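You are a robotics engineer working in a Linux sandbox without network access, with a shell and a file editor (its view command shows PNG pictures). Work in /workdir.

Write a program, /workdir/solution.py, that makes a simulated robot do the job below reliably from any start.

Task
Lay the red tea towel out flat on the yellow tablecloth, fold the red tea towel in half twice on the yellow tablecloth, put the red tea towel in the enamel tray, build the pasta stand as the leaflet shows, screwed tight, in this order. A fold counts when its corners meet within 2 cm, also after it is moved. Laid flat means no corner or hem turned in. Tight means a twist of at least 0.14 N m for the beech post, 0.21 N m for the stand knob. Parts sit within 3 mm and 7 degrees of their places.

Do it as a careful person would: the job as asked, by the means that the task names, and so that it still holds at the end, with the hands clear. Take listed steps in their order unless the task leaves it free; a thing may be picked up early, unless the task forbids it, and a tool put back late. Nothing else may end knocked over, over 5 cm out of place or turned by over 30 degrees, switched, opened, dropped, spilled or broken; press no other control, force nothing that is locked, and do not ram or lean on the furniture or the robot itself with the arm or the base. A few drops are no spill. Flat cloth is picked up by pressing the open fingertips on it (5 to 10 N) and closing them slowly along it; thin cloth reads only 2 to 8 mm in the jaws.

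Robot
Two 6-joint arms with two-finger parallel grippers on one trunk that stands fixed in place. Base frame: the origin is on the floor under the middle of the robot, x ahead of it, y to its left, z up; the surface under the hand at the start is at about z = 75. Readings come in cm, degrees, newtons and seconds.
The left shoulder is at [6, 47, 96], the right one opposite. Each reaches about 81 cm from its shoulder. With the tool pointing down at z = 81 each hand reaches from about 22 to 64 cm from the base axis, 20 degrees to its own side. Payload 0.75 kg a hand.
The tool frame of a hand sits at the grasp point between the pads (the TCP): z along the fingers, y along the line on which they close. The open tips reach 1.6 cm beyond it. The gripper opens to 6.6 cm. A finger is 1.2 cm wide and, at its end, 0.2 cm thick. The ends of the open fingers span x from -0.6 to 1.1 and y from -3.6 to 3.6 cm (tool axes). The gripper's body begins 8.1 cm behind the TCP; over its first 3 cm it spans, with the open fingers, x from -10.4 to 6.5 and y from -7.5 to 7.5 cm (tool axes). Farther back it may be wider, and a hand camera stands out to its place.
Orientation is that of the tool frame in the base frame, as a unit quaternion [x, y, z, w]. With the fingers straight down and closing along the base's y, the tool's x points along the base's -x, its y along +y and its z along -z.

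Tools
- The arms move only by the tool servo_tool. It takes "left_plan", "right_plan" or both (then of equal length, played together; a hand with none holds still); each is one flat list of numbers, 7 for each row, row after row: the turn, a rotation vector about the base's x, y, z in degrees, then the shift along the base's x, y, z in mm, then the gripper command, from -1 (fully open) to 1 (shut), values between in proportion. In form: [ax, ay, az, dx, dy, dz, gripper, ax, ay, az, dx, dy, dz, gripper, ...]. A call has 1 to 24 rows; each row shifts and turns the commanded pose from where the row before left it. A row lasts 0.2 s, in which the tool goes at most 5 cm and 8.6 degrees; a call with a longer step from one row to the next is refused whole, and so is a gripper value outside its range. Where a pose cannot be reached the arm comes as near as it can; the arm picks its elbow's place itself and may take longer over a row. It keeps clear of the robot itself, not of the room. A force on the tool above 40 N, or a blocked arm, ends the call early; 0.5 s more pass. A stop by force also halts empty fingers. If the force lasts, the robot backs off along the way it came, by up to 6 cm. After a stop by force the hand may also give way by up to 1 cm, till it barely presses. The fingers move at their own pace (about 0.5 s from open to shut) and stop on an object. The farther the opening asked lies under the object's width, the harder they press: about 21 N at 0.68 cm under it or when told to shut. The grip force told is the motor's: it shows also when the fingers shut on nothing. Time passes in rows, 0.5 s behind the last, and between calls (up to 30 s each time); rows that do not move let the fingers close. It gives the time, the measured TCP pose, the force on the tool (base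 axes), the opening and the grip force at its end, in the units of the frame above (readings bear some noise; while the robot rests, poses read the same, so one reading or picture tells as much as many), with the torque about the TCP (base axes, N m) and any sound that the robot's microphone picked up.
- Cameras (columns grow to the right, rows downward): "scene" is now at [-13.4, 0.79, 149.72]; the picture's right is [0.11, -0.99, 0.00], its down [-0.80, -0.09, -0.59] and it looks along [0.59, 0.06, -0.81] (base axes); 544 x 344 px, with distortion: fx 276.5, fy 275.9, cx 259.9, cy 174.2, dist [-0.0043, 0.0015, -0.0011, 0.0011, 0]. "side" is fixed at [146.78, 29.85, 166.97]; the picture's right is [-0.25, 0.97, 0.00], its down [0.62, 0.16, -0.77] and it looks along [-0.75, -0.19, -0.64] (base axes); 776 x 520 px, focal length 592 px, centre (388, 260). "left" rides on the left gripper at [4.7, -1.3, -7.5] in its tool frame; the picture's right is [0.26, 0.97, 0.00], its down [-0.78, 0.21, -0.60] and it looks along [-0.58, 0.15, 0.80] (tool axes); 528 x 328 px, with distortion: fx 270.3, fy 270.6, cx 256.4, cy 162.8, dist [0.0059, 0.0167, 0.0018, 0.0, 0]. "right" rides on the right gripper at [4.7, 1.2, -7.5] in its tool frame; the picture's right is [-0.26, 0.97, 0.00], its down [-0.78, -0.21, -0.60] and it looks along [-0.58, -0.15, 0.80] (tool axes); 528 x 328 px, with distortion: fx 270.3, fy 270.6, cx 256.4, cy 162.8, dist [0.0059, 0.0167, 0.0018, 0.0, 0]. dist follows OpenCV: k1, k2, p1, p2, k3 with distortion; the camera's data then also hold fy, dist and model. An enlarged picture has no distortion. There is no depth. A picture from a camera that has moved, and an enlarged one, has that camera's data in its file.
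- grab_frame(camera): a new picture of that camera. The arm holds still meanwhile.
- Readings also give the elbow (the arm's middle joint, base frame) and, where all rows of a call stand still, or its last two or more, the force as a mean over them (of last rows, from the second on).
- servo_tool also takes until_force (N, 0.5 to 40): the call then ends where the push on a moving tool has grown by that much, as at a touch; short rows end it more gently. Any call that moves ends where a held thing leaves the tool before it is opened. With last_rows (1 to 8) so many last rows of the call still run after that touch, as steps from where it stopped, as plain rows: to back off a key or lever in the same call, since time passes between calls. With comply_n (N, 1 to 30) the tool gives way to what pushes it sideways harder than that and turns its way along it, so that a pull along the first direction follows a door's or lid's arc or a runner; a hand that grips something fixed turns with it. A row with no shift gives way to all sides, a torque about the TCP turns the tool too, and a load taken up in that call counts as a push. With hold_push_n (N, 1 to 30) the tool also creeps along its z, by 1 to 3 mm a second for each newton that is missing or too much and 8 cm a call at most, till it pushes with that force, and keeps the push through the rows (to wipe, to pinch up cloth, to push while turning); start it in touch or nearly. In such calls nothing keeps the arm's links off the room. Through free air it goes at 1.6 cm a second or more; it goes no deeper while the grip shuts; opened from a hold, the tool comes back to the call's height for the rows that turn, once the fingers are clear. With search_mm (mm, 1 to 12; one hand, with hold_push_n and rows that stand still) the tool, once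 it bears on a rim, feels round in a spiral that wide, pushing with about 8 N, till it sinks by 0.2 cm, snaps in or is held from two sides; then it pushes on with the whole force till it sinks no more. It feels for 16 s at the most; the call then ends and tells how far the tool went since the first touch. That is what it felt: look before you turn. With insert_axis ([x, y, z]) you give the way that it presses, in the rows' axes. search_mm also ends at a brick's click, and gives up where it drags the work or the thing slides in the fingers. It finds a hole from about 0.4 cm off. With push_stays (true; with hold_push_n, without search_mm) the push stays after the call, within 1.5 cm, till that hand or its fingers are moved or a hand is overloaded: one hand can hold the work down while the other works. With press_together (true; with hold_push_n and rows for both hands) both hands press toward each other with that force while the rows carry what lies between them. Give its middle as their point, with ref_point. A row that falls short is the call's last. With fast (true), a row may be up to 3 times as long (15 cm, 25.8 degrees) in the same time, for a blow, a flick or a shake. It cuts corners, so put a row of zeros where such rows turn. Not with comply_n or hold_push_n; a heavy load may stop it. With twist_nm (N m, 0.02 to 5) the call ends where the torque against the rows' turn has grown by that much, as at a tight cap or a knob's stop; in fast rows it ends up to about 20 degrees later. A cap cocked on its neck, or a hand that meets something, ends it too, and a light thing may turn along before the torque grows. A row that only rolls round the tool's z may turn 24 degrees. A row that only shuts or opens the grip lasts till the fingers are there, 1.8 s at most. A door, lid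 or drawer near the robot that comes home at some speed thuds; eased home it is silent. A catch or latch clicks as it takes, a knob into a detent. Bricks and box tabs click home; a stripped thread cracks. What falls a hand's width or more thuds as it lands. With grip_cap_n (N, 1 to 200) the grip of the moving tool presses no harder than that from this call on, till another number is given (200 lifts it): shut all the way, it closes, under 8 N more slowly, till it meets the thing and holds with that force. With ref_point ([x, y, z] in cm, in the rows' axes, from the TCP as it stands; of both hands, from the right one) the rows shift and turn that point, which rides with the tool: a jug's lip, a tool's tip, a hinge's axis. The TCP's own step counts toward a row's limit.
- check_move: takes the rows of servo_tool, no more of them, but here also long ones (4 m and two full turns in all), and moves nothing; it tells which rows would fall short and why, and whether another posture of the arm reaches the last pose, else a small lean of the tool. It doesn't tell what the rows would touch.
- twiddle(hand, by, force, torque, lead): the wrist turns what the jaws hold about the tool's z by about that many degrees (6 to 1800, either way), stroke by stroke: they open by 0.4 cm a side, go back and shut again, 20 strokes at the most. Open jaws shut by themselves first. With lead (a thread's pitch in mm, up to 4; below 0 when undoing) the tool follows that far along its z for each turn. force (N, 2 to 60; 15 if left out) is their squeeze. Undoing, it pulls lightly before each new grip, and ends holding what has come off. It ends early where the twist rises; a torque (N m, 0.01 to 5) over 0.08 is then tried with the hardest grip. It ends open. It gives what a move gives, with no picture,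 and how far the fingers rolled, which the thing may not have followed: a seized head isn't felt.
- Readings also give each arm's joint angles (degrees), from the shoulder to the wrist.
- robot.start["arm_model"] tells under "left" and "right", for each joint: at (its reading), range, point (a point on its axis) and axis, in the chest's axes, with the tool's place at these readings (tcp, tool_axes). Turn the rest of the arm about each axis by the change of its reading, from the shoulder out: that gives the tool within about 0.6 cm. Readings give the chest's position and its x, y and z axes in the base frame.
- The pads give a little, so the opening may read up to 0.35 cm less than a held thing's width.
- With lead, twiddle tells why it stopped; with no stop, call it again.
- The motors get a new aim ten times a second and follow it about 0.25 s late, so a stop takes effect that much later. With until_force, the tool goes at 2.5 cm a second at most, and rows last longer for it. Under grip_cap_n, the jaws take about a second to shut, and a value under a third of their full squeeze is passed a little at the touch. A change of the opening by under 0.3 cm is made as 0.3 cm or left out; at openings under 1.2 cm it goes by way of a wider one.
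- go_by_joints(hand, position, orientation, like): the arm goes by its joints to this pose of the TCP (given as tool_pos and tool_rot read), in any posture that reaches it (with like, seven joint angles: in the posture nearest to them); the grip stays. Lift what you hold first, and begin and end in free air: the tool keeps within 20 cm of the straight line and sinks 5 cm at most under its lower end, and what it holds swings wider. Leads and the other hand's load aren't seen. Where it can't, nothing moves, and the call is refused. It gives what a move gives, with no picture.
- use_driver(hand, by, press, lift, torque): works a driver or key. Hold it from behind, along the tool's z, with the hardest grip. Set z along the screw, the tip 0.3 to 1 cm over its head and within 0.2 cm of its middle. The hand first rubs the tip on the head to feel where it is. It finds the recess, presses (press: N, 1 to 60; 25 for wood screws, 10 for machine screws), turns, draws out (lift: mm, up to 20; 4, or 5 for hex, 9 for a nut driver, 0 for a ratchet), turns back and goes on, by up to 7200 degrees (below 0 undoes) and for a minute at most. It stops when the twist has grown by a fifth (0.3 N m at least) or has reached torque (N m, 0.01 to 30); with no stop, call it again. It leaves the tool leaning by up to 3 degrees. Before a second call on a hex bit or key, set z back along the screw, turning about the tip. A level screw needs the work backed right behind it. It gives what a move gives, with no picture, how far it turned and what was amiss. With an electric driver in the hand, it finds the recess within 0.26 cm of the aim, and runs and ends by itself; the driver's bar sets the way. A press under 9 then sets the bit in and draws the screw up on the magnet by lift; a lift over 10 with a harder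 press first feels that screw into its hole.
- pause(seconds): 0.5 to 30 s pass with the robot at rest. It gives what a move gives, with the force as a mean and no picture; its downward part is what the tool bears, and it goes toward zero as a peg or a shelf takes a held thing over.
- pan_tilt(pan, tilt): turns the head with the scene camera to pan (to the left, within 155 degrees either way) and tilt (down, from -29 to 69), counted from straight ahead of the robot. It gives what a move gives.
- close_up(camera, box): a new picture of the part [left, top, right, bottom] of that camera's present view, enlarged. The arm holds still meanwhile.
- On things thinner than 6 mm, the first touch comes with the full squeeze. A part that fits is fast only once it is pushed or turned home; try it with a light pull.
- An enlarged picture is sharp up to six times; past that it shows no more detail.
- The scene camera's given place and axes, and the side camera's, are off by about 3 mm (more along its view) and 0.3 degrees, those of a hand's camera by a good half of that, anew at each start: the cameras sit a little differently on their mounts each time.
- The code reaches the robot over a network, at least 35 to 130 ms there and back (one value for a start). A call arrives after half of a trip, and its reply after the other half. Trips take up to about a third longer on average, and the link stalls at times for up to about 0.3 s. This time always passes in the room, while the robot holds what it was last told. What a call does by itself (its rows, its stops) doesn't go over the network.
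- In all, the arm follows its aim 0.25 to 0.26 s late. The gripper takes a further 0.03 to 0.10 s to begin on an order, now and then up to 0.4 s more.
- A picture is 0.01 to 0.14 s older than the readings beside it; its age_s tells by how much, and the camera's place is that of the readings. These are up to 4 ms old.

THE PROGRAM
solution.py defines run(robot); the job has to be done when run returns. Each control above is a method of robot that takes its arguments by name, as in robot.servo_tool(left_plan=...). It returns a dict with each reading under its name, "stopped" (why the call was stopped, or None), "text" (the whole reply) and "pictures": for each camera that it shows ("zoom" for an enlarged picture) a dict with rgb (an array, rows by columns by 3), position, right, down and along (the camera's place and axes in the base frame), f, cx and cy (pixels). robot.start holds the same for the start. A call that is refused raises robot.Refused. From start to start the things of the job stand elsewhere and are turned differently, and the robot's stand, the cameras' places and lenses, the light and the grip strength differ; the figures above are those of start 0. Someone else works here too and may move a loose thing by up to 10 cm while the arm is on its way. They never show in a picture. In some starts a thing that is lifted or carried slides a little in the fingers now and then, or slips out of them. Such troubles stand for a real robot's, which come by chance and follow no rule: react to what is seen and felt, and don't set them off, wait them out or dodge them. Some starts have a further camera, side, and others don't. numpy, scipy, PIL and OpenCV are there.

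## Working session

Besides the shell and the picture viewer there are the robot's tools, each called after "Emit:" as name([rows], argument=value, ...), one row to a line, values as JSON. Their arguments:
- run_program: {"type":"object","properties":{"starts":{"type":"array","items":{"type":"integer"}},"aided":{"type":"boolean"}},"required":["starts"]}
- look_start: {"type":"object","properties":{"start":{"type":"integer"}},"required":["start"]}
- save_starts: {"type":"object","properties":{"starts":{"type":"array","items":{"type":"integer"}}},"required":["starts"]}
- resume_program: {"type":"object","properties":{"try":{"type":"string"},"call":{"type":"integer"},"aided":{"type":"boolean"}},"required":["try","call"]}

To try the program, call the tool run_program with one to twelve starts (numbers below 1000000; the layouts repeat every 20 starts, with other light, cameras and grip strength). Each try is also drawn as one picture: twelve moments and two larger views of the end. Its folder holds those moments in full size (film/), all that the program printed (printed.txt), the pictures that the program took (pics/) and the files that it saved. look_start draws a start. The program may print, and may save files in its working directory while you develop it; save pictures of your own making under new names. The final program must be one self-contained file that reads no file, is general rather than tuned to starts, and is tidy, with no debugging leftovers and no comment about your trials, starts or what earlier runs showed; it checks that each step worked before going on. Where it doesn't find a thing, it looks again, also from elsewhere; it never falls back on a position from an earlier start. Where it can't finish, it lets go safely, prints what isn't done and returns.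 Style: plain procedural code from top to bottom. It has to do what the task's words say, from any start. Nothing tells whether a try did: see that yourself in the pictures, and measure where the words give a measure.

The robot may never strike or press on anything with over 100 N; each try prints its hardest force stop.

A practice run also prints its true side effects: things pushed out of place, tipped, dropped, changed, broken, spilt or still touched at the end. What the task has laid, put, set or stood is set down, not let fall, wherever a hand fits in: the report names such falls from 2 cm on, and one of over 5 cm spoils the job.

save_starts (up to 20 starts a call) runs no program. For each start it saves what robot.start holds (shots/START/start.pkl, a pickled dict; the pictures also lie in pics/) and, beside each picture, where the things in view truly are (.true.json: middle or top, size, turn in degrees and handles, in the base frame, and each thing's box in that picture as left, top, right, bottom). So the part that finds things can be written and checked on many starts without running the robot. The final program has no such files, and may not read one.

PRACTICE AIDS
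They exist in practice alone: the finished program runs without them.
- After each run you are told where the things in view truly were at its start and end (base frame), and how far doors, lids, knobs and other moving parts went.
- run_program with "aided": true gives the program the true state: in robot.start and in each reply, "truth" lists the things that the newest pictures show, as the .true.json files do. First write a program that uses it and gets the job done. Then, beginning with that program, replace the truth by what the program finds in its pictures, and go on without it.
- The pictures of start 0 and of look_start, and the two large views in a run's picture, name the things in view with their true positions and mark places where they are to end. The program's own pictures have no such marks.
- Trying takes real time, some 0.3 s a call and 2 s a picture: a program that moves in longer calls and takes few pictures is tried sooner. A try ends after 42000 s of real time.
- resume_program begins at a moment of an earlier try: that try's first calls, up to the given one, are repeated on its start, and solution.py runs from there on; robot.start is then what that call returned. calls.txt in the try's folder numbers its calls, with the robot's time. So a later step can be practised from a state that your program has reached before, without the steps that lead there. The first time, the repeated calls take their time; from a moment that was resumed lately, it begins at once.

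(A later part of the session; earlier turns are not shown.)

```bash
cd /workdir && python3 tmp/w2.py 170; python3 tmp/we.py 170; python3 tmp/sh.py 170; sed -n 366,435p src/towel.py
```

```text
415 grips 0.6/0.2 0.4/0.3 | F1 12.7/13.1>-0.5/-0.7 12.7/13.1>0.1/0.1
    f1 seen short/over, true short/side: 0.0/-0.0 0.2/-0.3 | -0.1/-0.2 0.7/1.0  F2 7.7/7.7>1.4/1.0 8.6/8.0>1.0/0.8 9.2/8.7>0.4/0.2
    f2 1.1/0.1 in 0.1/-0.1/2.0 sd 0.1/0.3/-1.0 | 0.4/-0.1 in 0.1/-0.2/1.1 sd 0.0/0.2/-0.7 clamp 0.45 END W2.0 (0.1 0.3 0.1) (0.0 0.5 0.4) (1.3 -1.0 -0.1)
418 grips 0.7/0.2 0.4/0.5 | F1 12.7/13.1>0.3/0.7 12.7/14.5>0.3/0.9 12.7/15.0>-0.0/0.8 12.7/15.6>-0.0/0.5
    f1 seen short/over, true short/side: -0.1/0.0 -0.4/0.4 | 0.0/-0.3 0.7/-0.4  F2 7.7/7.7>1.3/1.0 8.4/8.2>1.1/0.9 8.8/8.8>0.1/0.5
    f2 1.0/0.1 in 0.3/0.3/1.6 sd 0.2/-0.4/-1.8 | 0.7/-0.1 in 0.3/0.2/1.3 sd 0.2/-0.3/-1.8 clamp 0.45 END W2.3 (0.3 0.5 0.0) (0.4 -0.0 0.5) (1.9 -1.1 0.4)
430 grips 0.3/0.3 0.3/0.2 0.3/0.3 0.5/0.2 0.2/0.2 0.2/0.2 0.2/0.2 0.2/0.2 0.3/0.2 | F1
431 grips 0.7/0.2 1.1/0.3 | F1 12.7/13.1>0.2/1.1 12.7/13.8>0.2/1.1 12.7/14.5>-0.0/1.1 12.7/15.1>-0.2/0.8 12.7/15.6>-0.6/-0.3 11.9/15.6>0.2/0.6
    f1 seen short/over, true short/side: 0.5/-0.4 0.9/-0.5 | 0.3/-0.1 0.9/0.7  F2 7.7/7.7>0.7/1.4 8.3/8.3>0.5/0.9 8.3/9.0>0.7/0.5 8.5/9.2>0.3/0.4
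    f2 1.1/0.4 in -0.1/-0.4/1.2 sd 0.7/0.5/-1.0 | 0.8/0.4 in -0.1/-0.4/0.7 sd 0.6/0.4/-0.8 clamp 0.56 END W1.7 (-0.1 0.5 0.5) (-0.4 0.7 0.6) (0.7 -0.5 1.0)
432 grips 0.3/0.6 0.3/0.2 0.2/0.3 0.2/0.3 0.3/0.2 1.3/0.2 1.2/0.2 1.2/0.3 0.2/0.2 | F1
433 grips 0.4/0.3 0.3/0.7 | F1 12.7/13.1>0.1/0.9 12.7/14.7>0.3/0.7 12.7/15.3>0.3/0.7 12.7/15.6>-0.1/0.6
    f1 seen short/over, true short/side: -0.1/-0.3 -0.2/0.4 | 0.3/-0.2 1.3/-0.5  F2 7.7/7.7>0.2/0.4
    f2 0.1/0.3 in 0.7/0.0/3.8 sd 0.0/0.8/-0.9 | 0.1/0.2 in 0.7/0.0/3.8 sd 0.0/0.8/-1.0 clamp 0.73 END W3.8 (0.4 0.3 0.3) (-0.1 1.3 1.1) (3.4 -0.4 1.0)
434 grips 0.2/0.2 0.4/0.3 | F1 12.7/13.1>0.5/1.0 13.5/14.3>0.4/1.0 14.0/14.9>0.1/0.6 14.0/15.5>-0.5/-1.0 13.2/15.3>0.3/0.2 13.2/15.2>0.1/0.2
    f1 seen short/over, true short/side: -0.2/-0.1 -0.1/-0.2 | 0.1/0.1 0.3/0.1  F2 7.7/7.7>1.5/0.8 8.6/8.4>1.0/0.6 9.2/9.1>0.6/0.4
    f2 0.6/0.4 in 0.1/-0.6/0.9 sd 0.5/0.7/-0.4 | 0.6/0.4 in 0.1/-0.6/0.9 sd 0.5/0.7/-0.4 clamp 0.5 END W1.7 (-0.1 0.5 0.2) (-0.5 1.0 0.3) (0.8 -0.0 0.7)
435 grips 0.3/0.2 0.3/0.3 0.3/0.3 0.6/0.3 0.2/0.2 0.2/0.3 0.5/0.3 0.3/1.1 | F1
436 grips 0.7/0.2 1.2/0.4 | F1 12.7/13.1>0.2/0.9 12.7/14.0>0.3/0.9 12.7/14.8>-0.0/0.8 12.7/15.4>-0.2/0.2
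    f1 seen short/over, true short/side: 0.1/0.3 -0.2/0.1 | 0.1/-0.1 0.8/0.3  F2 7.7/7.7>-0.6/1.4 7.7/8.4>-0.1/0.9 7.7/9.0>0.0/0.5
    f2 1.8/0.5 in 0.3/-0.3/1.8 sd 0.4/0.9/-1.0 | 0.8/-0.1 in 0.3/-0.4/0.8 sd 0.4/0.8/-0.8 clamp 0.54 END W1.8 (0.1 0.6 0.1) (-0.1 1.0 0.7) (0.9 -0.2 -0.1)
437 grips 0.6/0.2 0.4/0.4 | F1 12.7/13.1>0.1/0.9 12.7/14.3>0.2/1.0 12.7/14.8>0.0/0.9 12.7/15.5>-0.3/0.6 12.7/15.6>-0.5/0.1
    f1 seen short/over, true short/side: 0.0/-0.5 0.3/0.3 | 0.5/-0.4 1.3/0.1  F2 7.7/7.7>1.0/0.6 8.3/8.5>1.0/0.6 8.7/9.2>0.8/0.3 9.3/9.2>0.7/0.2 9.8/9.2>0.0/0.0
    f2 0.3/0.0 in 0.1/-0.9/0.1 sd 0.4/0.9/0.2 | 0.3/-0.2 in 0.1/-0.9/0.1 sd 0.4/0.9/0.2 clamp 0.68 END W1.4 (0.0 0.5 0.2) (-0.9 1.0 0.3) (-0.2 0.5 1.2)
441 grips 0.3/0.2 step 0.7/0.3 | F1 12.7/13.1>0.3/0.7 12.7/14.6>0.3/0.6 12.7/15.1>0.1/0.1
    f1 seen short/over, true short/side: -0.0/0.1 0.0/-0.3 | 0.2/0.3 0.7/0.4  F2 7.7/7.7>1.2/0.7 8.3/8.3>0.7/0.6 8.9/8.8>0.7/0.3 9.4/8.8>0.5/0.2
    f2 0.5/0.3 in 0.0/-0.2/0.6 sd 0.4/0.7/-1.1 | 0.5/0.3 in 0.0/-0.3/0.6 sd 0.4/0.7/-1.1 clamp 0.54 END W3.2 (-0.8 -0.7 1.6) (-1.0 -1.0 1.9) (-0.0 -2.8 1.5)
442 grips 0.7/0.3 0.2/0.3 | F1 12.7/13.1>0.1/0.7 12.7/14.1>0.1/0.6 12.7/14.9>0.2/0.7 12.7/15.6>0.2/0.4 12.7/15.6>0.0/0.3
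    f1 seen short/over, true short/side: -0.0/-0.8 0.4/0.1 | 0.4/-0.3 1.0/0.1  F2 7.7/7.7>2.1/0.9 9.2/7.7>1.3/0.6 9.6/8.3>0.5/0.5
    f2 1.4/0.2 in 0.2/-0.2/1.5 sd 0.4/0.5/-0.4 | 0.4/-0.2 in 0.0/-0.5/0.2 sd 0.4/0.6/0.1 clamp 0.58 END W1.3 (0.1 0.6 0.2) (-0.1 0.6 0.3) (0.9 0.0 0.7)
170 415 w18.7 cr0.36 W1.9 [-0.3 -0.2  0.1] [-0.4 -0.0  0.2] [ 0.9 -1.4  0.0] best 0.1 1.9 ok 0.1..1.8
170 418 w18.9 cr0.27 W2.2 [-0.5 -0.4  0.0] [-0.1 -0.4  0.5] [ 1.0 -1.9  0.3] best 1.3 2.0 
170 431 w18.6 cr0.37 W1.4 [-0.5  0.0  0.5] [-0.7  0.2  0.6] [ 0.6 -0.2  0.7] best 0.2 1.4 ok -0.4..1.5
170 433 w18.4 cr0.47 W3.8 [-0.1 -0.3  0.2] [-1.3  0.4  0.9] [ 0.5 -3.0  0.9] best -1.0 3.8 
170 434 w18.1 cr0.56 W1.7 [-0.7  0.0  0.2] [-1.1  0.4  0.3] [-0.1 -0.9  0.8] best -0.1 1.7 ok -0.4..1.3
170 436 w18.8 cr0.32 W2.0 [-0.6 -0.1  0.0] [-1.0  0.0  0.7] [ 0.3 -1.3 -0.1] best -0.4 2.0 
170 437 w18.0 cr0.59 W1.5 [-0.5  0.0  0.2] [-1.2  0.8  0.3] [-0.5  0.2  1.1] best -0.2 1.2 ok -0.9..1.1
170 441 w18.8 cr0.32 W3.4 [ 1.2  1.5  0.6] [ 1.4  1.5  1.1] [ 3.1  1.0  0.8] best 1.7 2.1 
170 442 w17.2 cr0.70 W1.4 [-0.5 -0.2  0.2] [-0.7  0.2  0.3] [-0.1 -1.0  0.7] best 0.1 1.4 ok -0.6..1.9
415 #77  0.3/0.5 sp19 sh 0.6/0.1/6.1/4.2 cut 0.5/0.5/9.0/0.1 a0.87
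    #116  0.3/0.3 sp18 sh 0.4/-0.3/0.4/0.9 cut 0.4/0.3/0.8/0.3 a0.96 OK
418 #99  0.3/0.2 sp18 sh 0.4/0.1/0.7/0.2 cut 0.6/0.1/0.1/0.5 a0.96 OK
430 #77  0.3/0.3 sp18 sh 0.6/0.2/3.3/5.1 cut 0.3/0.2/0.2/0.2 a0.86
    #110  0.3/0.2 sp17 sh 0.4/0.1/7.7/6.9 cut 0.2/0.4/0.5/0.3 a0.77
    #150  0.3/0.3 sp16 sh 2.9/0.4/4.1/5.9 cut 0.2/0.5/0.4/0.1 a0.84
    #189  0.5/0.2 sp20 sh 3.5/0.3/0.7/1.1 cut 0.4/0.4/0.3/0.9 a0.91
    RRR 0.2/0.2 a hand did not get hold of t
    RRRR 0.2/0.2 a hand did not get hold of t
    #408 RRR 0.2/0.2 sp25 sh 0.8/-0.2/5.3/0.8 cut 0.2/0.7/9.0/0.7 a0.93
     0.3/0.2 oint failed
431 #77  0.4/0.3 sp22 sh 0.5/8.2/1.9/1.8 cut 0.1/0.2/0.6/0.4 a0.77
    #160 s 0.2/0.2 sp24 sh 0.6/-0.3/0.4/0.3 cut 0.3/0.2/0.3/0.6 a0.97 OK
432 #82  0.3/0.6 sp19 sh 1.3/4.1/4.0/5.2 cut 1.1/0.3/2.2/0.5 a0.83
    #128  0.3/0.2 sp18 sh 0.4/-0.3/4.1/0.4 cut 1.3/0.6/9.0/0.2 a0.94
    #167  0.2/0.3 sp24 sh 0.7/-0.0/3.5/1.0 cut 1.2/0.5/2.1/0.2 a0.93
    #261  0.2/0.3 sp23 sh 1.7/1.6/4.0/0.9 cut 1.0/0.8/2.2/0.3 a0.91
    R 0.3/0.2 a hand did not get hold of t
    RR 1.2/0.2 the towel slipped from a han
    RRR 0.2/0.2 the towel slipped from the h
    R None oint failed
433 #76  0.3/0.3 sp19 sh 0.9/1.4/1.4/2.2 cut 0.4/0.6/0.3/0.4 a0.91 OK
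434 #76  0.3/0.2 sp19 sh 0.1/-0.3/1.0/0.5 cut 0.7/0.2/0.3/0.1 a0.96 OK
435 #75  0.3/0.2 sp19 sh 0.3/1.7/10.4/1.9 cut 0.4/0.7/9.0/0.1 a0.78
    #117  0.3/0.3 sp25 sh 4.2/-0.1/0.8/0.1 cut 9.0/0.5/0.3/0.3 a0.96
    #160  0.3/0.3 sp24 sh 1.2/-0.7/0.7/0.6 cut 0.0/1.7/0.1/0.8 a0.91
    #203  0.6/0.3 sp23 sh 3.5/0.9/0.9/1.0 cut 0.1/0.4/0.2/0.5 a0.92
    #270 RR 0.2/0.3 sp17 sh 3.5/15.0/2.8/8.2 cut 0.3/1.7/0.3/0.0 a0.54
    #321  0.5/0.3 sp17 sh 4.5/5.0/0.9/7.9 cut 0.6/0.4/0.5/0.4 a0.75
    #373  0.3/1.1 sp18 sh 8.7/4.5/3.8/7.6 cut 0.3/0.3/0.6/0.8 a0.67
     None oint failed
436 #80  0.3/0.3 sp22 sh 0.9/0.2/2.3/2.6 cut 0.2/0.1/0.5/0.1 a0.92
    #116  0.3/0.3 sp24 sh 1.0/0.2/1.0/0.5 cut 0.6/0.2/0.2/0.5 a0.94 OK
437 #93  0.3/0.3 sp24 sh 0.4/0.1/1.3/0.8 cut 0.2/0.2/0.0/0.3 a0.95 OK
441 #78  0.3/0.4 sp20 sh 0.3/-0.0/2.2/3.9 cut 0.6/0.4/0.2/0.2 a0.91
    #116  0.3/1.3 sp18 sh 4.5/-0.4/2.5/4.0 cut 13.3/0.4/0.2/0.8 a0.91
    #154  0.5/0.2 sp19 sh 3.5/2.7/0.6/0.9 cut 0.3/0.6/0.3/0.2 a0.91
    #194 T 0.3/0.4 sp23 sh 0.9/0.4/2.0/0.8 cut 0.6/0.1/0.3/0.1 a0.95 OK
442 #88  0.3/1.4 sp22 sh 0.9/0.5/1.9/1.0 cut 0.2/0.3/0.1/0.4 a0.93 OK
            by = ORIGIN
        elif apart(tip, goal) > 3:
            by = by + goal - tip
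        else:
            return gather(dict(right=(tip, heading(np.clip(bearing(inward), -10, 12)))))
    raise Failed("no corner of the towel came free")


def take_corners(towel):
    """Draws the towel up over the table's edge by its diagonal, which lays out its other corners, and takes the one next to the right hand's."""
    take_diagonal(towel)
    hs('pinched')
    S["twist"] = dict.fromkeys(HANDS, 0)
    ways = dict(right=((tips("right"), 4), (on_table(6, 4), 26), (on_table(4.5, 2.5), 31)), left=((on_table(41, 14), 8), (on_table(36, 20), 26), (on_table(24, 34), 31)))
    need(carry({hand: [fingertips(hand, *at, 95) for at in way] for hand, way in ways.items()}), "the towel slipped from a hand")
    both([raised(level_pair(4.5, 2.5, 39), 0, 31)], rest=5)
    sv('diag')
    both([raised(level_pair(4.5, 2.5, span), x, height) for span, x, height in ((39, -6.5, 31), (39, -6.5, 21), (39, 0, 13), (39, 9, 9), (33, 17, 6))], 1.8)
    let_go("left")
    aside("left")
    gather(dict(left=tip_of(towel_in(see_table()), heading(215))), bite=3.6)
    hs('pinched')
    need(carry({"left": [fingertips("left", tips("left") + vec(4, 3, 0), 8, 100)]}), "the towel slipped from the hand")


def fling_out():
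    """Hangs the towel by the edge that the hands hold and swings it out onto the tablecloth, so that this edge falls over the table's."""
    pair = level_pair(3.7, 3, min(apart(*both_tips()) - 0.5, 19))
    both([raised(pair, 8, 14), raised(pair, 8, 28), raised(pair, 0, 37.5)], 3.5)
    pair[1] = pair[0] + vec(-1, spread(TOWEL[1] - 3.5), 0)
    both([raised(pair, 0, 37.5)], 1.5)
    call("pause", seconds=1.0)
    hs('hang'); tw('hang', None, 0)
    both([raised(pair + vec(0, y, 0), x, height) for x, y, height in FLING], 14.5, fast=True)
    let_go(*HANDS)
    attempt(draw_up, TOWEL[0])


def draw_on(corners, by):
    """Draws the towel away from the robot by the middle of its far edge."""
    start = corners[1:3].mean(0) - 1.5 * np.cross(unit(corners[2] - corners[1]), UP)
    stroke([start, start + np.clip(by, 2, 12) * heading(0)])


def draw_up(length):
    """Draws the towel's near edge up over the table's edge, which turns out hems and corners."""
    corners = see_towel()["corners"]
    draw_on(corners, S["edge"] + 2.5 + length * unit(corners[2] - corners[1])[1] - corners[1:3, 0].min())


def inside_corner(corners, k):
    return corners[k] + 2 * (unit(corners[k - 1] - corners[k]) + unit(corners[k - 3] - corners[k]))


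def bring_near():
    """Slides the towel till both hands can take its near edge, and returns what is seen of it then."""
    goal = on_table(3.2, 2.6)
    for _ in range(5):
        towel = see_towel()
        corners = towel["corners"]
        if corners[::3, 0].min() < goal[0] - 1.9:
            draw_on(corners, goal[0] + 1 - corners[::3, 0].min())
        elif apart(corners[0], shoulder("right")) > apart(goal, shoulder("right")) + 1.5 or corners[0, 1] < goal[1] - 1.6:
            leading = 3 * (bearing(goal - corners[0]) % 360 < 150)
            stroke(inside_corner(corners, leading) + np.array([ORIGIN, goal - corners[0]]), -np.clip(bearing(corners[1] - corners[0]), -35, 35))
        else:
            return towel
    raise Failed("the towel is not where both hands reach it")
```

```bash
cd /workdir && sed -n 511,900p src/towel.py
```

```text
def take_far_edge(towel, length, layers):
    """Both hands gather the far edge at its ends and draw the near end up onto the table by it.

    Returns the span between the hands, and how far from the towel's side the left one holds it.
    """
    corners = towel["corners"]
    v = unit(corners[2] - corners[1])
    inward = np.cross(UP, v)
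    pair = corners[1] + np.outer((sides_at(towel, 3) - corners[1]) @ v + vec(INSET, -2 * INSET), v)
    pair = np.array([edge_at(towel["outline"], point, inward) - 0.1 * inward for point in pair])
    log('planned', pair[:, :2].ravel())
    gather(dict(right=(pair[0], inward), left=(pair[1], inward)), layers, False, BITE[layers], LEAD[layers], exact=True)
    hs('shut'); peek(layers == 2)
    unjam(*((HANDS,) if layers == 1 else (["left"], 0.95, 1)))
    span, moved = min(apart(*pair), (tips("left") - tips("right")) @ v + 0.3), 0
    if layers == 2:
        moved = step_aside("left", inward)
        follow(lines({hand: [(pose(hand)[0] + 0.5 * UP, pose(hand)[1])] for hand in HANDS}, 0.13))
        hs('bear'); peek(True)
    hs('pinched'); tw('pinched'); log('lean', angle(pose('right')[1][:, 2], -UP))
    S["twist"] = dict.fromkeys(HANDS, 0)
    pair = level_pair(0, INSET + 1.2, span - moved)
    both([raised(both_tips(), 0.5, 1.5), raised(both_tips(), 2, 5), raised(pair, 0.85 * length - 1.8, 0.2 * length + 5.4)], 1.2, True)
    both([raised(pair, length / 2 + 6, 0.32 * length)], 1.2)
    S['span'] = span; checkpoint('drawn%d' % layers)
    return span - moved, 2 * INSET + moved


def near_corners():
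    """The corners of the end that trails from the hands."""
    outline = towel_in(see_table())["outline"]
    return np.array([outline[outline @ way < (outline @ way).min() + 0.15].mean(0) - 0.2 * way for way in (heading(40), heading(-45))])


def lower_half(pair):
    """How far the towel's near edge and its crease lie ahead of two places, or None."""
    m, v = table_map(see_table()), unit(pair[1] - pair[0])
    u, beside = np.cross(v, UP), np.arange(-2, apart(*pair) + 3, 0.3)
    found = []
    for ahead, beyond in ((np.arange(4, -7, -0.1), ~m["towel"]), (np.arange(8, 25, 0.1), m["bare"])):
        grid = cells(pair[0] + beside[:, None, None] * v + ahead[:, None] * u)[..., ::-1]
        towel, beyond = (sample(mask.astype(np.float32), grid) > 0.5 for mask in (m["towel"], beyond))
        rows, steps = np.nonzero(towel[:, :-18] & towel[:, 10:-8] & ~towel[:, 11:-7] & beyond[:, 14:-4] & beyond[:, 18:])
        if len(rows) < 12:
            return None
        line = least_squares(lambda c: np.polyval(c, beside[rows]) - ahead[steps + 10], (0, 0), loss="soft_l1", f_scale=0.2).x
        found.append(np.polyval(line, (0, apart(*pair))))
    return found


def swing(pair, length, radii, tilt, inward):
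    """Carries the held edge down an arc about the middle of the towel, whose near edge is at pair; the left hand keeps that far inward."""
    v = unit(pair[1] - pair[0])
    arc = [(length / 2 - radii * heading(a)[0], np.maximum((radii - 0.8) * heading(a)[1], 1.6)) for a in (85, 62, 40, 20, 0)]
    both([raised(pair + np.outer(along, np.cross(v, UP)) - np.outer((0, inward), v), 0, height) for along, height in arc], 1.2, True, tilt)


def swing_over(near, span, inset, length, tilt, spare, within, nearest, beyond=0.0):
    """Lays the held edge over the end that trails from it, anew with a wider or narrower swing till the crease is at half the length.

    The hands land no nearer to the end than nearest.
    A wider swing of the left hand would also roll up the right side along the diagonal, unless it keeps inward.
    A folded right side looks short enough while its crease still lies flat; one more swing, wider there by beyond, rolls that up.
    """
    hs('drawn'); tw('drawn'); errs('drawn'); log('near', near[:, :2].ravel(), 'span', span)
    v = unit(near[1] - near[0])
    pair, u = near[1] - np.outer(inset + vec(span, 0), v), np.cross(v, UP)
    radii, drawn, excess, inward = length / 2 - 6.4 + 0.4 * spare, both_tips(), np.zeros(2), 0.0
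    widest = length / 2 - vec(*nearest)
    for _ in range(8):
        if excess.min() < -0.6:
            both([drawn], 1.2)
        swing(pair, length, radii, tilt, inward)
        edge, crease = lower_half(pair) or (np.zeros(2), length / 2 - spare)
        pair = pair + np.outer(edge, u)
        excess = crease + spare - edge - length / 2
        log('SWING', radii, 'edge', edge, 'excess', excess, 'along', (both_tips() - pair) @ u, inward)
        excess = 0.85 * excess + 0.15 * excess[::-1]
        wider = np.clip(length / 2 - (both_tips() - pair) @ u + np.minimum(excess, np.maximum(0.6, excess - 0.6)), length / 2 - 7.5, widest)
        even = (excess > -0.55) & ((excess < within) | (radii == widest))
        if even.all():
            break
        by, radii = (wider - radii) * ~even, np.where(even, radii, wider)
        inward = np.clip(inward + 0.58 * by[1] - np.clip(excess[0] + 0.1, -0.8, 0.4), 0, 2.2)
    if beyond and excess[0] > -0.2:
        swing(pair, length, np.maximum((wider[0] + beyond, radii[1] - 0.1), length / 2 - vec(5, 5.65)), tilt, inward)
    hs('low'); tw('low')
    let_go(*HANDS, width=3.2)


def brush_off():
    """Takes the open hands away toward the robot, which tips over what stands up between their fingers."""
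    carry({hand: [fingertips(hand, tips(hand) - back * heading(0), height, yaw_of(hand), 9) for back, height in ((0.5, 2.8), (4.5, 3.8))] for hand in HANDS}, 1.2, rest=0)


def turn_out_hem(back):
    """The edge that was held lies rolled up; it unrolls when both hands slide the folded towel out over the table's edge and back."""
    for _ in range(4):
        towel = see_towel()
        errs('released'); checkpoint('released')
        corners, sides = towel["corners"], sides_at(towel, 3.5)
        pair = sides + np.outer((2.3, -0.13 * apart(*sides)), unit(sides[1] - sides[0]))
        if apart(pair[0], shoulder("right")) < REACH + 10.8:
            break
        stroke(inside_corner(corners, 0) + np.array([ORIGIN, on_table(0.8, 1.2) - corners[0]]))
    hover({hand: fingertips(hand, point, 0.7, 90) for hand, point in zip(("right", "left"), pair)})
    bear({hand: still([0] * 5) for hand in HANDS}, 4, push_stays=True)
    errs('pressed')
    while posture("right", *fingertips("right", on_table(back + 0.5, 3.8), 0.4, 90, 0)) is None and back > 10:
        back -= 0.5
    for x in (1.3, back):
        rub(dict(zip(("right", "left"), level_pair(x, 3.8, apart(*pair) + 0.7))), 90, 0)
        hs('slid'); tw('slid')
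    rise(HANDS, TABLE + 5, rest=0)


def measured(*size, within):
    """The corners of the towel, which has to have that length and width; it is drawn up first if it hangs over the table's edge."""
    corners = see_towel()["corners"]
    if corners[::3, 0].min() < S["edge"] + 0.3 and sides_of(corners)[::2].min() < size[0] - 2:
        draw_up(size[0])
        corners = see_towel()["corners"]
    log('sides', sides_of(corners)); errs('now')
    need(abs(sides_of(corners) - np.tile(size, 2)).max() < within, "the towel does not lie evenly")
    return corners


def fold_once():
    """Lays the towel's far half over its near one."""
    length, width = TOWEL
    measured(length, width, within=5)
    span, inset = take_far_edge(push_out(length), length, 1)
    swing_over(near_corners(), span - 0.4, inset + 0.3, length, -20, SPARE[1], (0.45, 0.25), (2, 3.4))


def fold_again():
    """Folds the doubled towel in half; the outer layer has the longer way round the crease."""
    length, width = TOWEL[1], TOWEL[0] / 2
    measured(length, width, within=3)
    span, inset = take_far_edge(push_out(length), length, 2)
    swing_over(near_corners(), span, inset - CREEP, length, 9, SPARE[2], (0.55, 0.5), (2, 4.85), 0.65)
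    brush_off()


def turn_round():
    """Drags the once folded towel round by the left end of its crease, till its right side faces the robot."""
    corners = measured(TOWEL[0] / 2, TOWEL[1], within=4.5)
    stroke([inside_corner(corners, 2), *(on_table(*at) for at in TURN)], -60)


def pat(corner, inward):
    """Wipes open and presses down a corner that a grip has left curled up."""
    yaw, top = bearing(corner - shoulder("left")), corner[2] - TABLE
    travel({"left": fingertips("left", corner + 4.5 * inward, top + 3, yaw, 0)}, TABLE + 8, opening=0, rest=0)
    for way in (((4.5, 0.7), (2.5, 0.3)), ((2.3, 1.0), (1.4, 0.3))):
        carry({"left": [fingertips("left", corner + at * inward, top + height, yaw, 0) for at, height in way]}, 1.0, 0)
        bear({"left": still([0] * 3)}, 3)
        hs('pat')
    rise(["left"], TABLE + 5, rest=0)
    errs('PATTED')


def from_above(point, yaw):
    """A picture of the left hand's camera from straight over point, looking on toward yaw."""
    R = tool(yaw, -22)
    travel({"left": (drawn_in("left", point + 30 * UP - R @ S["mount"]["left"]["eye"], R, 2), R)}, TABLE + 8, opening=OPEN, rest=3)
    return look("left")


def see_layers(corner, inward, beside, fold):
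    """Looks at a corner of the folded towel; returns the corner, how far the top layer ends short of it, and how much more than half the length lies under that."""
    half, yaw = TOWEL[fold - 1] / 2, closing_along(inward, corner, "left")
    m = table_map(from_above(corner + 2 * beside + (half - 5) * inward - 7 * heading(yaw), yaw), TABLE + 0.3)
    outline = places(largest(m["towel"]))
    edge = edge_at(outline, edge_at(outline, corner + 3.5 * inward, beside) + 3 * beside, inward)
    over = apart(edge, edge_at(outline, edge, -inward)) - half
    least = max(2 * over - 2.4 if fold == 1 else over - 0.5, -0.6)
    short = (np.angle(stripes_at(m, edge, inward, 4.2) / S["stripes"][fold]) / (2 * np.pi) * STRIPE - least) % STRIPE + least
    return edge - 3 * beside, short, over


def jog(edge, way, short):
    """One finger pins what shows beyond the top layer at that point of the edge, and the other draws the top layer up to it."""
    inset, wide, slope = max(0.42, short - 1.6), 5.0, 5
    by = min(short - inset + 0.7, 2.3)
    R = rot(slope * np.cross(way, UP)) @ tool(closing_along(way, edge, "left"))
    p = edge + (inset + wide / 2 + 0.15) * way - R @ FINGERTIP
    travel({"left": (p - 1.5 * way + 4.5 * UP, R)}, TABLE + 8, opening=wide)
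    p = p + edge_off("left", edge, way) * way
    for height in (2.5, 0.6):
        reach({"left": (p + height * UP, R)}, 0.3, 1.5)
    hs('down')
    press({"left": slope * np.sign(R[:, 1] @ way)}, 6)
    hs('pressed'); peek(True)
    S["grip"]["left"] = wide - by
    bear({"left": sum((row((ORIGIN, LEVEL), (-by / 8 * way, LEVEL), wide - by * k / 4) for k in range(1, 5)), [])}, 6)
    peek(True)
    shift("left", 2.5 * UP + 0.6 * way, rest=0)


def even_up(k, crease, fold):
    """Makes the layers meet at the towel's corner k, which lies across that fold from the corner crease; tells whether they do."""
    corners = see_towel()["corners"]
    beside = unit(corners[crease - 2] - corners[k])
    inward = np.cross(beside, UP) * np.sign(np.cross(beside, UP) @ (corners[crease] - corners[k]))
    corner, short, over = see_layers(corners[k], inward, beside, fold)
    for _ in range(2):
        if short > 1.15 - 0.25 * fold:
            jog(corner + 4 * beside, unit(inward - 0.4 * (fold - 1) * beside), short)
            errs('JOGGED')
        pat(corner + 0.4 * inward + 0.4 * fold * UP, unit(inward + beside))
        corner, short, over = see_layers(corner, inward, beside, fold)
        if short < 0.9:
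            break
    return short < 1.9 and over < 1.3


def see_packet():
    """The corners of the twice folded towel."""
    towel = see_towel()
    size = np.sort(cv2.minAreaRect(towel["outline"][:, :2].astype(np.float32))[1])
    log('packet', size); errs('now')
    need(abs(size - np.sort(TOWEL) / 2 - 0.5).max() < 3, "the towel is not folded evenly")
    return towel["corners"]


def side_in(m, low, high):
    """Where between low and high a map shows the table's left side."""
    return step_in(m, np.float32(~m["bare"]), 1, ((S["edge"] + 3, low), (S["edge"] + 18, min(high, AREA[1][1] - 1)))) + 0.1


def find_side(m):
    """Where the table ends on the left, judged by a map and then more exactly from beside the left hand's fingertips."""
    rough = side_in(m, S["board"] + 55, np.inf)
    travel({"left": fingertips("left", vec(S["edge"] + 8.8, rough - 2, TABLE), 3, 60)}, TABLE + 8, opening=OPEN, rest=3)
    side = side_in(table_map(look("left"), TABLE), rough - 2.4, rough + 2.4)
    log('SIDE', rough, side)
    return side


def slide_to_side():
    """Slides the folded towel to the table's left side till its four corners stand out over it; returns where to take them, and how it is turned."""
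    for _ in range(4):
        m = table_map(from_above(on_table(-2, 48.5) + 6 * UP, 20), TABLE)
        side = S["side"] = S.get("side") or find_side(m)
        x, y, _ = places(np.dstack(np.indices(m["towel"].shape))).transpose(2, 0, 1)
        within = (x > S["edge"] + 1) & (y < side - 1.5)
        if (m["towel"] & within).sum() * CELL ** 2 < 150:
            m = see_towel()["map"]
        outline = largest(m["towel"] & within)
        need(len(outline) > 100, "the towel is not to be seen")
        S["towel"], (tip, yaw) = places(outline), open_corner(m, filled(outline, within))
        start, end = tip - PINNED * heading(yaw + DIAGONAL), vec(S["edge"] + 8.8, side - 1.4, TABLE)
        log('overhang', side, 'tip', tip, 'yaw', yaw, end - start); tw('seen')
        if start[1] > end[1] - 2.5:
            return vec(tip[0] + 0.8, side + 0.7, TABLE - 0.1), yaw
        stroke(np.linspace(start, end, 3), np.clip(68 - yaw, -apart(start, end), apart(start, end)), 1.5)
    raise Failed("the towel's corners do not stand out over the table's side")


def take_stack(point):
    """The left hand takes the four corners by their faces, one finger under them, and lifts the towel till it hangs from them."""
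    for yaw in range(20, 70, 2):
        R = rot(-75 * heading(yaw)) @ tool(yaw)
        if posture("left", point + vec(0, 1.2, -1.2) - R @ FINGERTIP, R) is not None:
            break
    rolled, before = R @ rot(-14 * UP), vec(-6, 1.5, 0)
    travel({"left": (point + before - rolled @ FINGERTIP, rolled)}, TABLE + 16, opening=OPEN)
    log('yaw', yaw); hs('before'); peek(True); tw('before')
    reach({"left": (point - rolled @ FINGERTIP, rolled)}, 0.3, 1.2)
    hs('round'); peek(True); tw('round')
    grip("left", 0, grip_cap_n=SQUEEZE)
    if grip("left", 0) < 0.15:
        let_go("left", width=OPEN)
        shift("left", before)
        raise Failed("the hand did not get hold of the towel's corners")
    hs('clamped'); peek(True); errs('CLAMPED')
    path = [(point + vec(0, -back, up), rot(dip * heading(10)) @ R) for back, up, dip in ((0, 3, 10), (2, 9, 48), (7, 25, 48))]
    need(carry({"left": [(p - R @ FINGERTIP, R) for p, R in path]}, 1.5), "the towel slipped from the hand")
    hs('hangs'); errs('HANGS'); tw('hangs')


def lay_in_tray():
    """Lifts the folded towel by its corners and lays it down trailing along the tray's diagonal."""
    tray = see_tray()
    point, turned = slide_to_side()
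    take_stack(point)
    middle, yaw = tray_in(see_table()) or tray
    log('tray', middle, yaw)
    held, R, back = tips("left"), pose("left")[1], -heading(yaw + DIAGONAL)
    R = rot(min(yaw - turned - 2, 42) * UP) @ rot(max(angle(R[:, 2], -UP) - 40, 0) * unit(np.cross(UP, R[:, 2]))) @ R
    start, end = at_height(middle + 13.5 * back, held[2]), middle - 7.2 * back + (0.8 + angle(R[:, 2], -UP) / 20) * UP
    for way in ([start], [at_height(start, TABLE + 21.5), (start + end) / 2 - 1.5 * UP], [end]):
        need(carry({"left": [(p - R @ FINGERTIP, R) for p in way]}, 1.2, rest=3), "the towel slipped from the hand")
        hs('carried'); errs('CARRIED'); tw('carried')
    let_go("left", width=2.4)
    shift("left", -5 * R[:, 2], step=1.0)
    sz('in', middle, 13); errs('IN'); tw('in')


def in_tray():
    middle, yaw = see_tray()
    outline = places(largest(table_map(see_table(), TABLE + 1)["checks"]))
    log('in tray', abs((outline - middle) @ rot(yaw * UP)).max(0))
    return len(outline) and (abs((outline - middle) @ rot(yaw * UP))[:, :2] < vec(*TRAY) / 2 + 1.8).all()


def fold_and_stow():
    """Does the towel's steps, with the tray slid aside; tells whether the corners meet, which only the last pass may leave undone."""
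    leeway, last = 0.5 * S["failures"], S["failures"] == PASSES - 1
    attempt(move_tray, (on_table(31.5, TOWEL[1] + 10.5 + TRAY[0] / 2), 90))
    attempt(lay_flat, leeway, tries=8)
    attempt(fold_once)
    attempt(turn_out_hem, 14.5)
    checkpoint('fold1')
    attempt(turn_round)
    checkpoint('turned')
    even = attempt(even_up, 3, 0, 1) and attempt(even_up, 2, 1, 1)
    need(even or last, "the corners do not meet after the first fold")
    checkpoint('even1')
    attempt(fold_again)
    attempt(turn_out_hem, 16.5)
    checkpoint('fold2')
    see_packet()
    even = attempt(even_up, 3, 2, 2) and even
    need(even or last, "the corners do not meet after the second fold")
    checkpoint('even2')
    attempt(lay_in_tray)
    checkpoint('in')
    need(in_tray(), "the towel is not in the tray")
    return even


def make_room():
    """Finds the free part of the tablecloth; if the right hand could not work there, pushes the board with the stand's parts a little aside."""
    see_towel()
    S["edge"], S["board"] = free_area(table_map(see_table(), TABLE))
    log('edge', S["edge"], S["board"])
    first, goal = S["board"], max(S["board"] - 3.9, shoulder("right")[1] + 59)
    for _ in range(3 * (first > goal + 1.5)):
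        if S["board"] > goal + 0.7:
            stroke([on_table(22, 2.2), on_table(22, goal - S["board"] + 0.4)])
            let_down()
            S["board"] = free_area(table_map(see_table(), TABLE))[1]
            log('board', S["board"])
    if S["board"] != first:
        survey()


def tidy_towel():
    attempt(make_room)
    try:
        even = attempt(fold_and_stow, tries=PASSES)
    finally:
        if "home" in S:
            attempt(move_tray, S["home"], tries=5)
    checkpoint('towel'); errs('END')
    need(in_tray(), "the towel has not stayed in the tray")
    need(even, "the towel is in the tray, but its corners do not meet")
    need(S["lay flat"], "the towel is folded and in the tray, but a corner was turned in when it was laid out")
```

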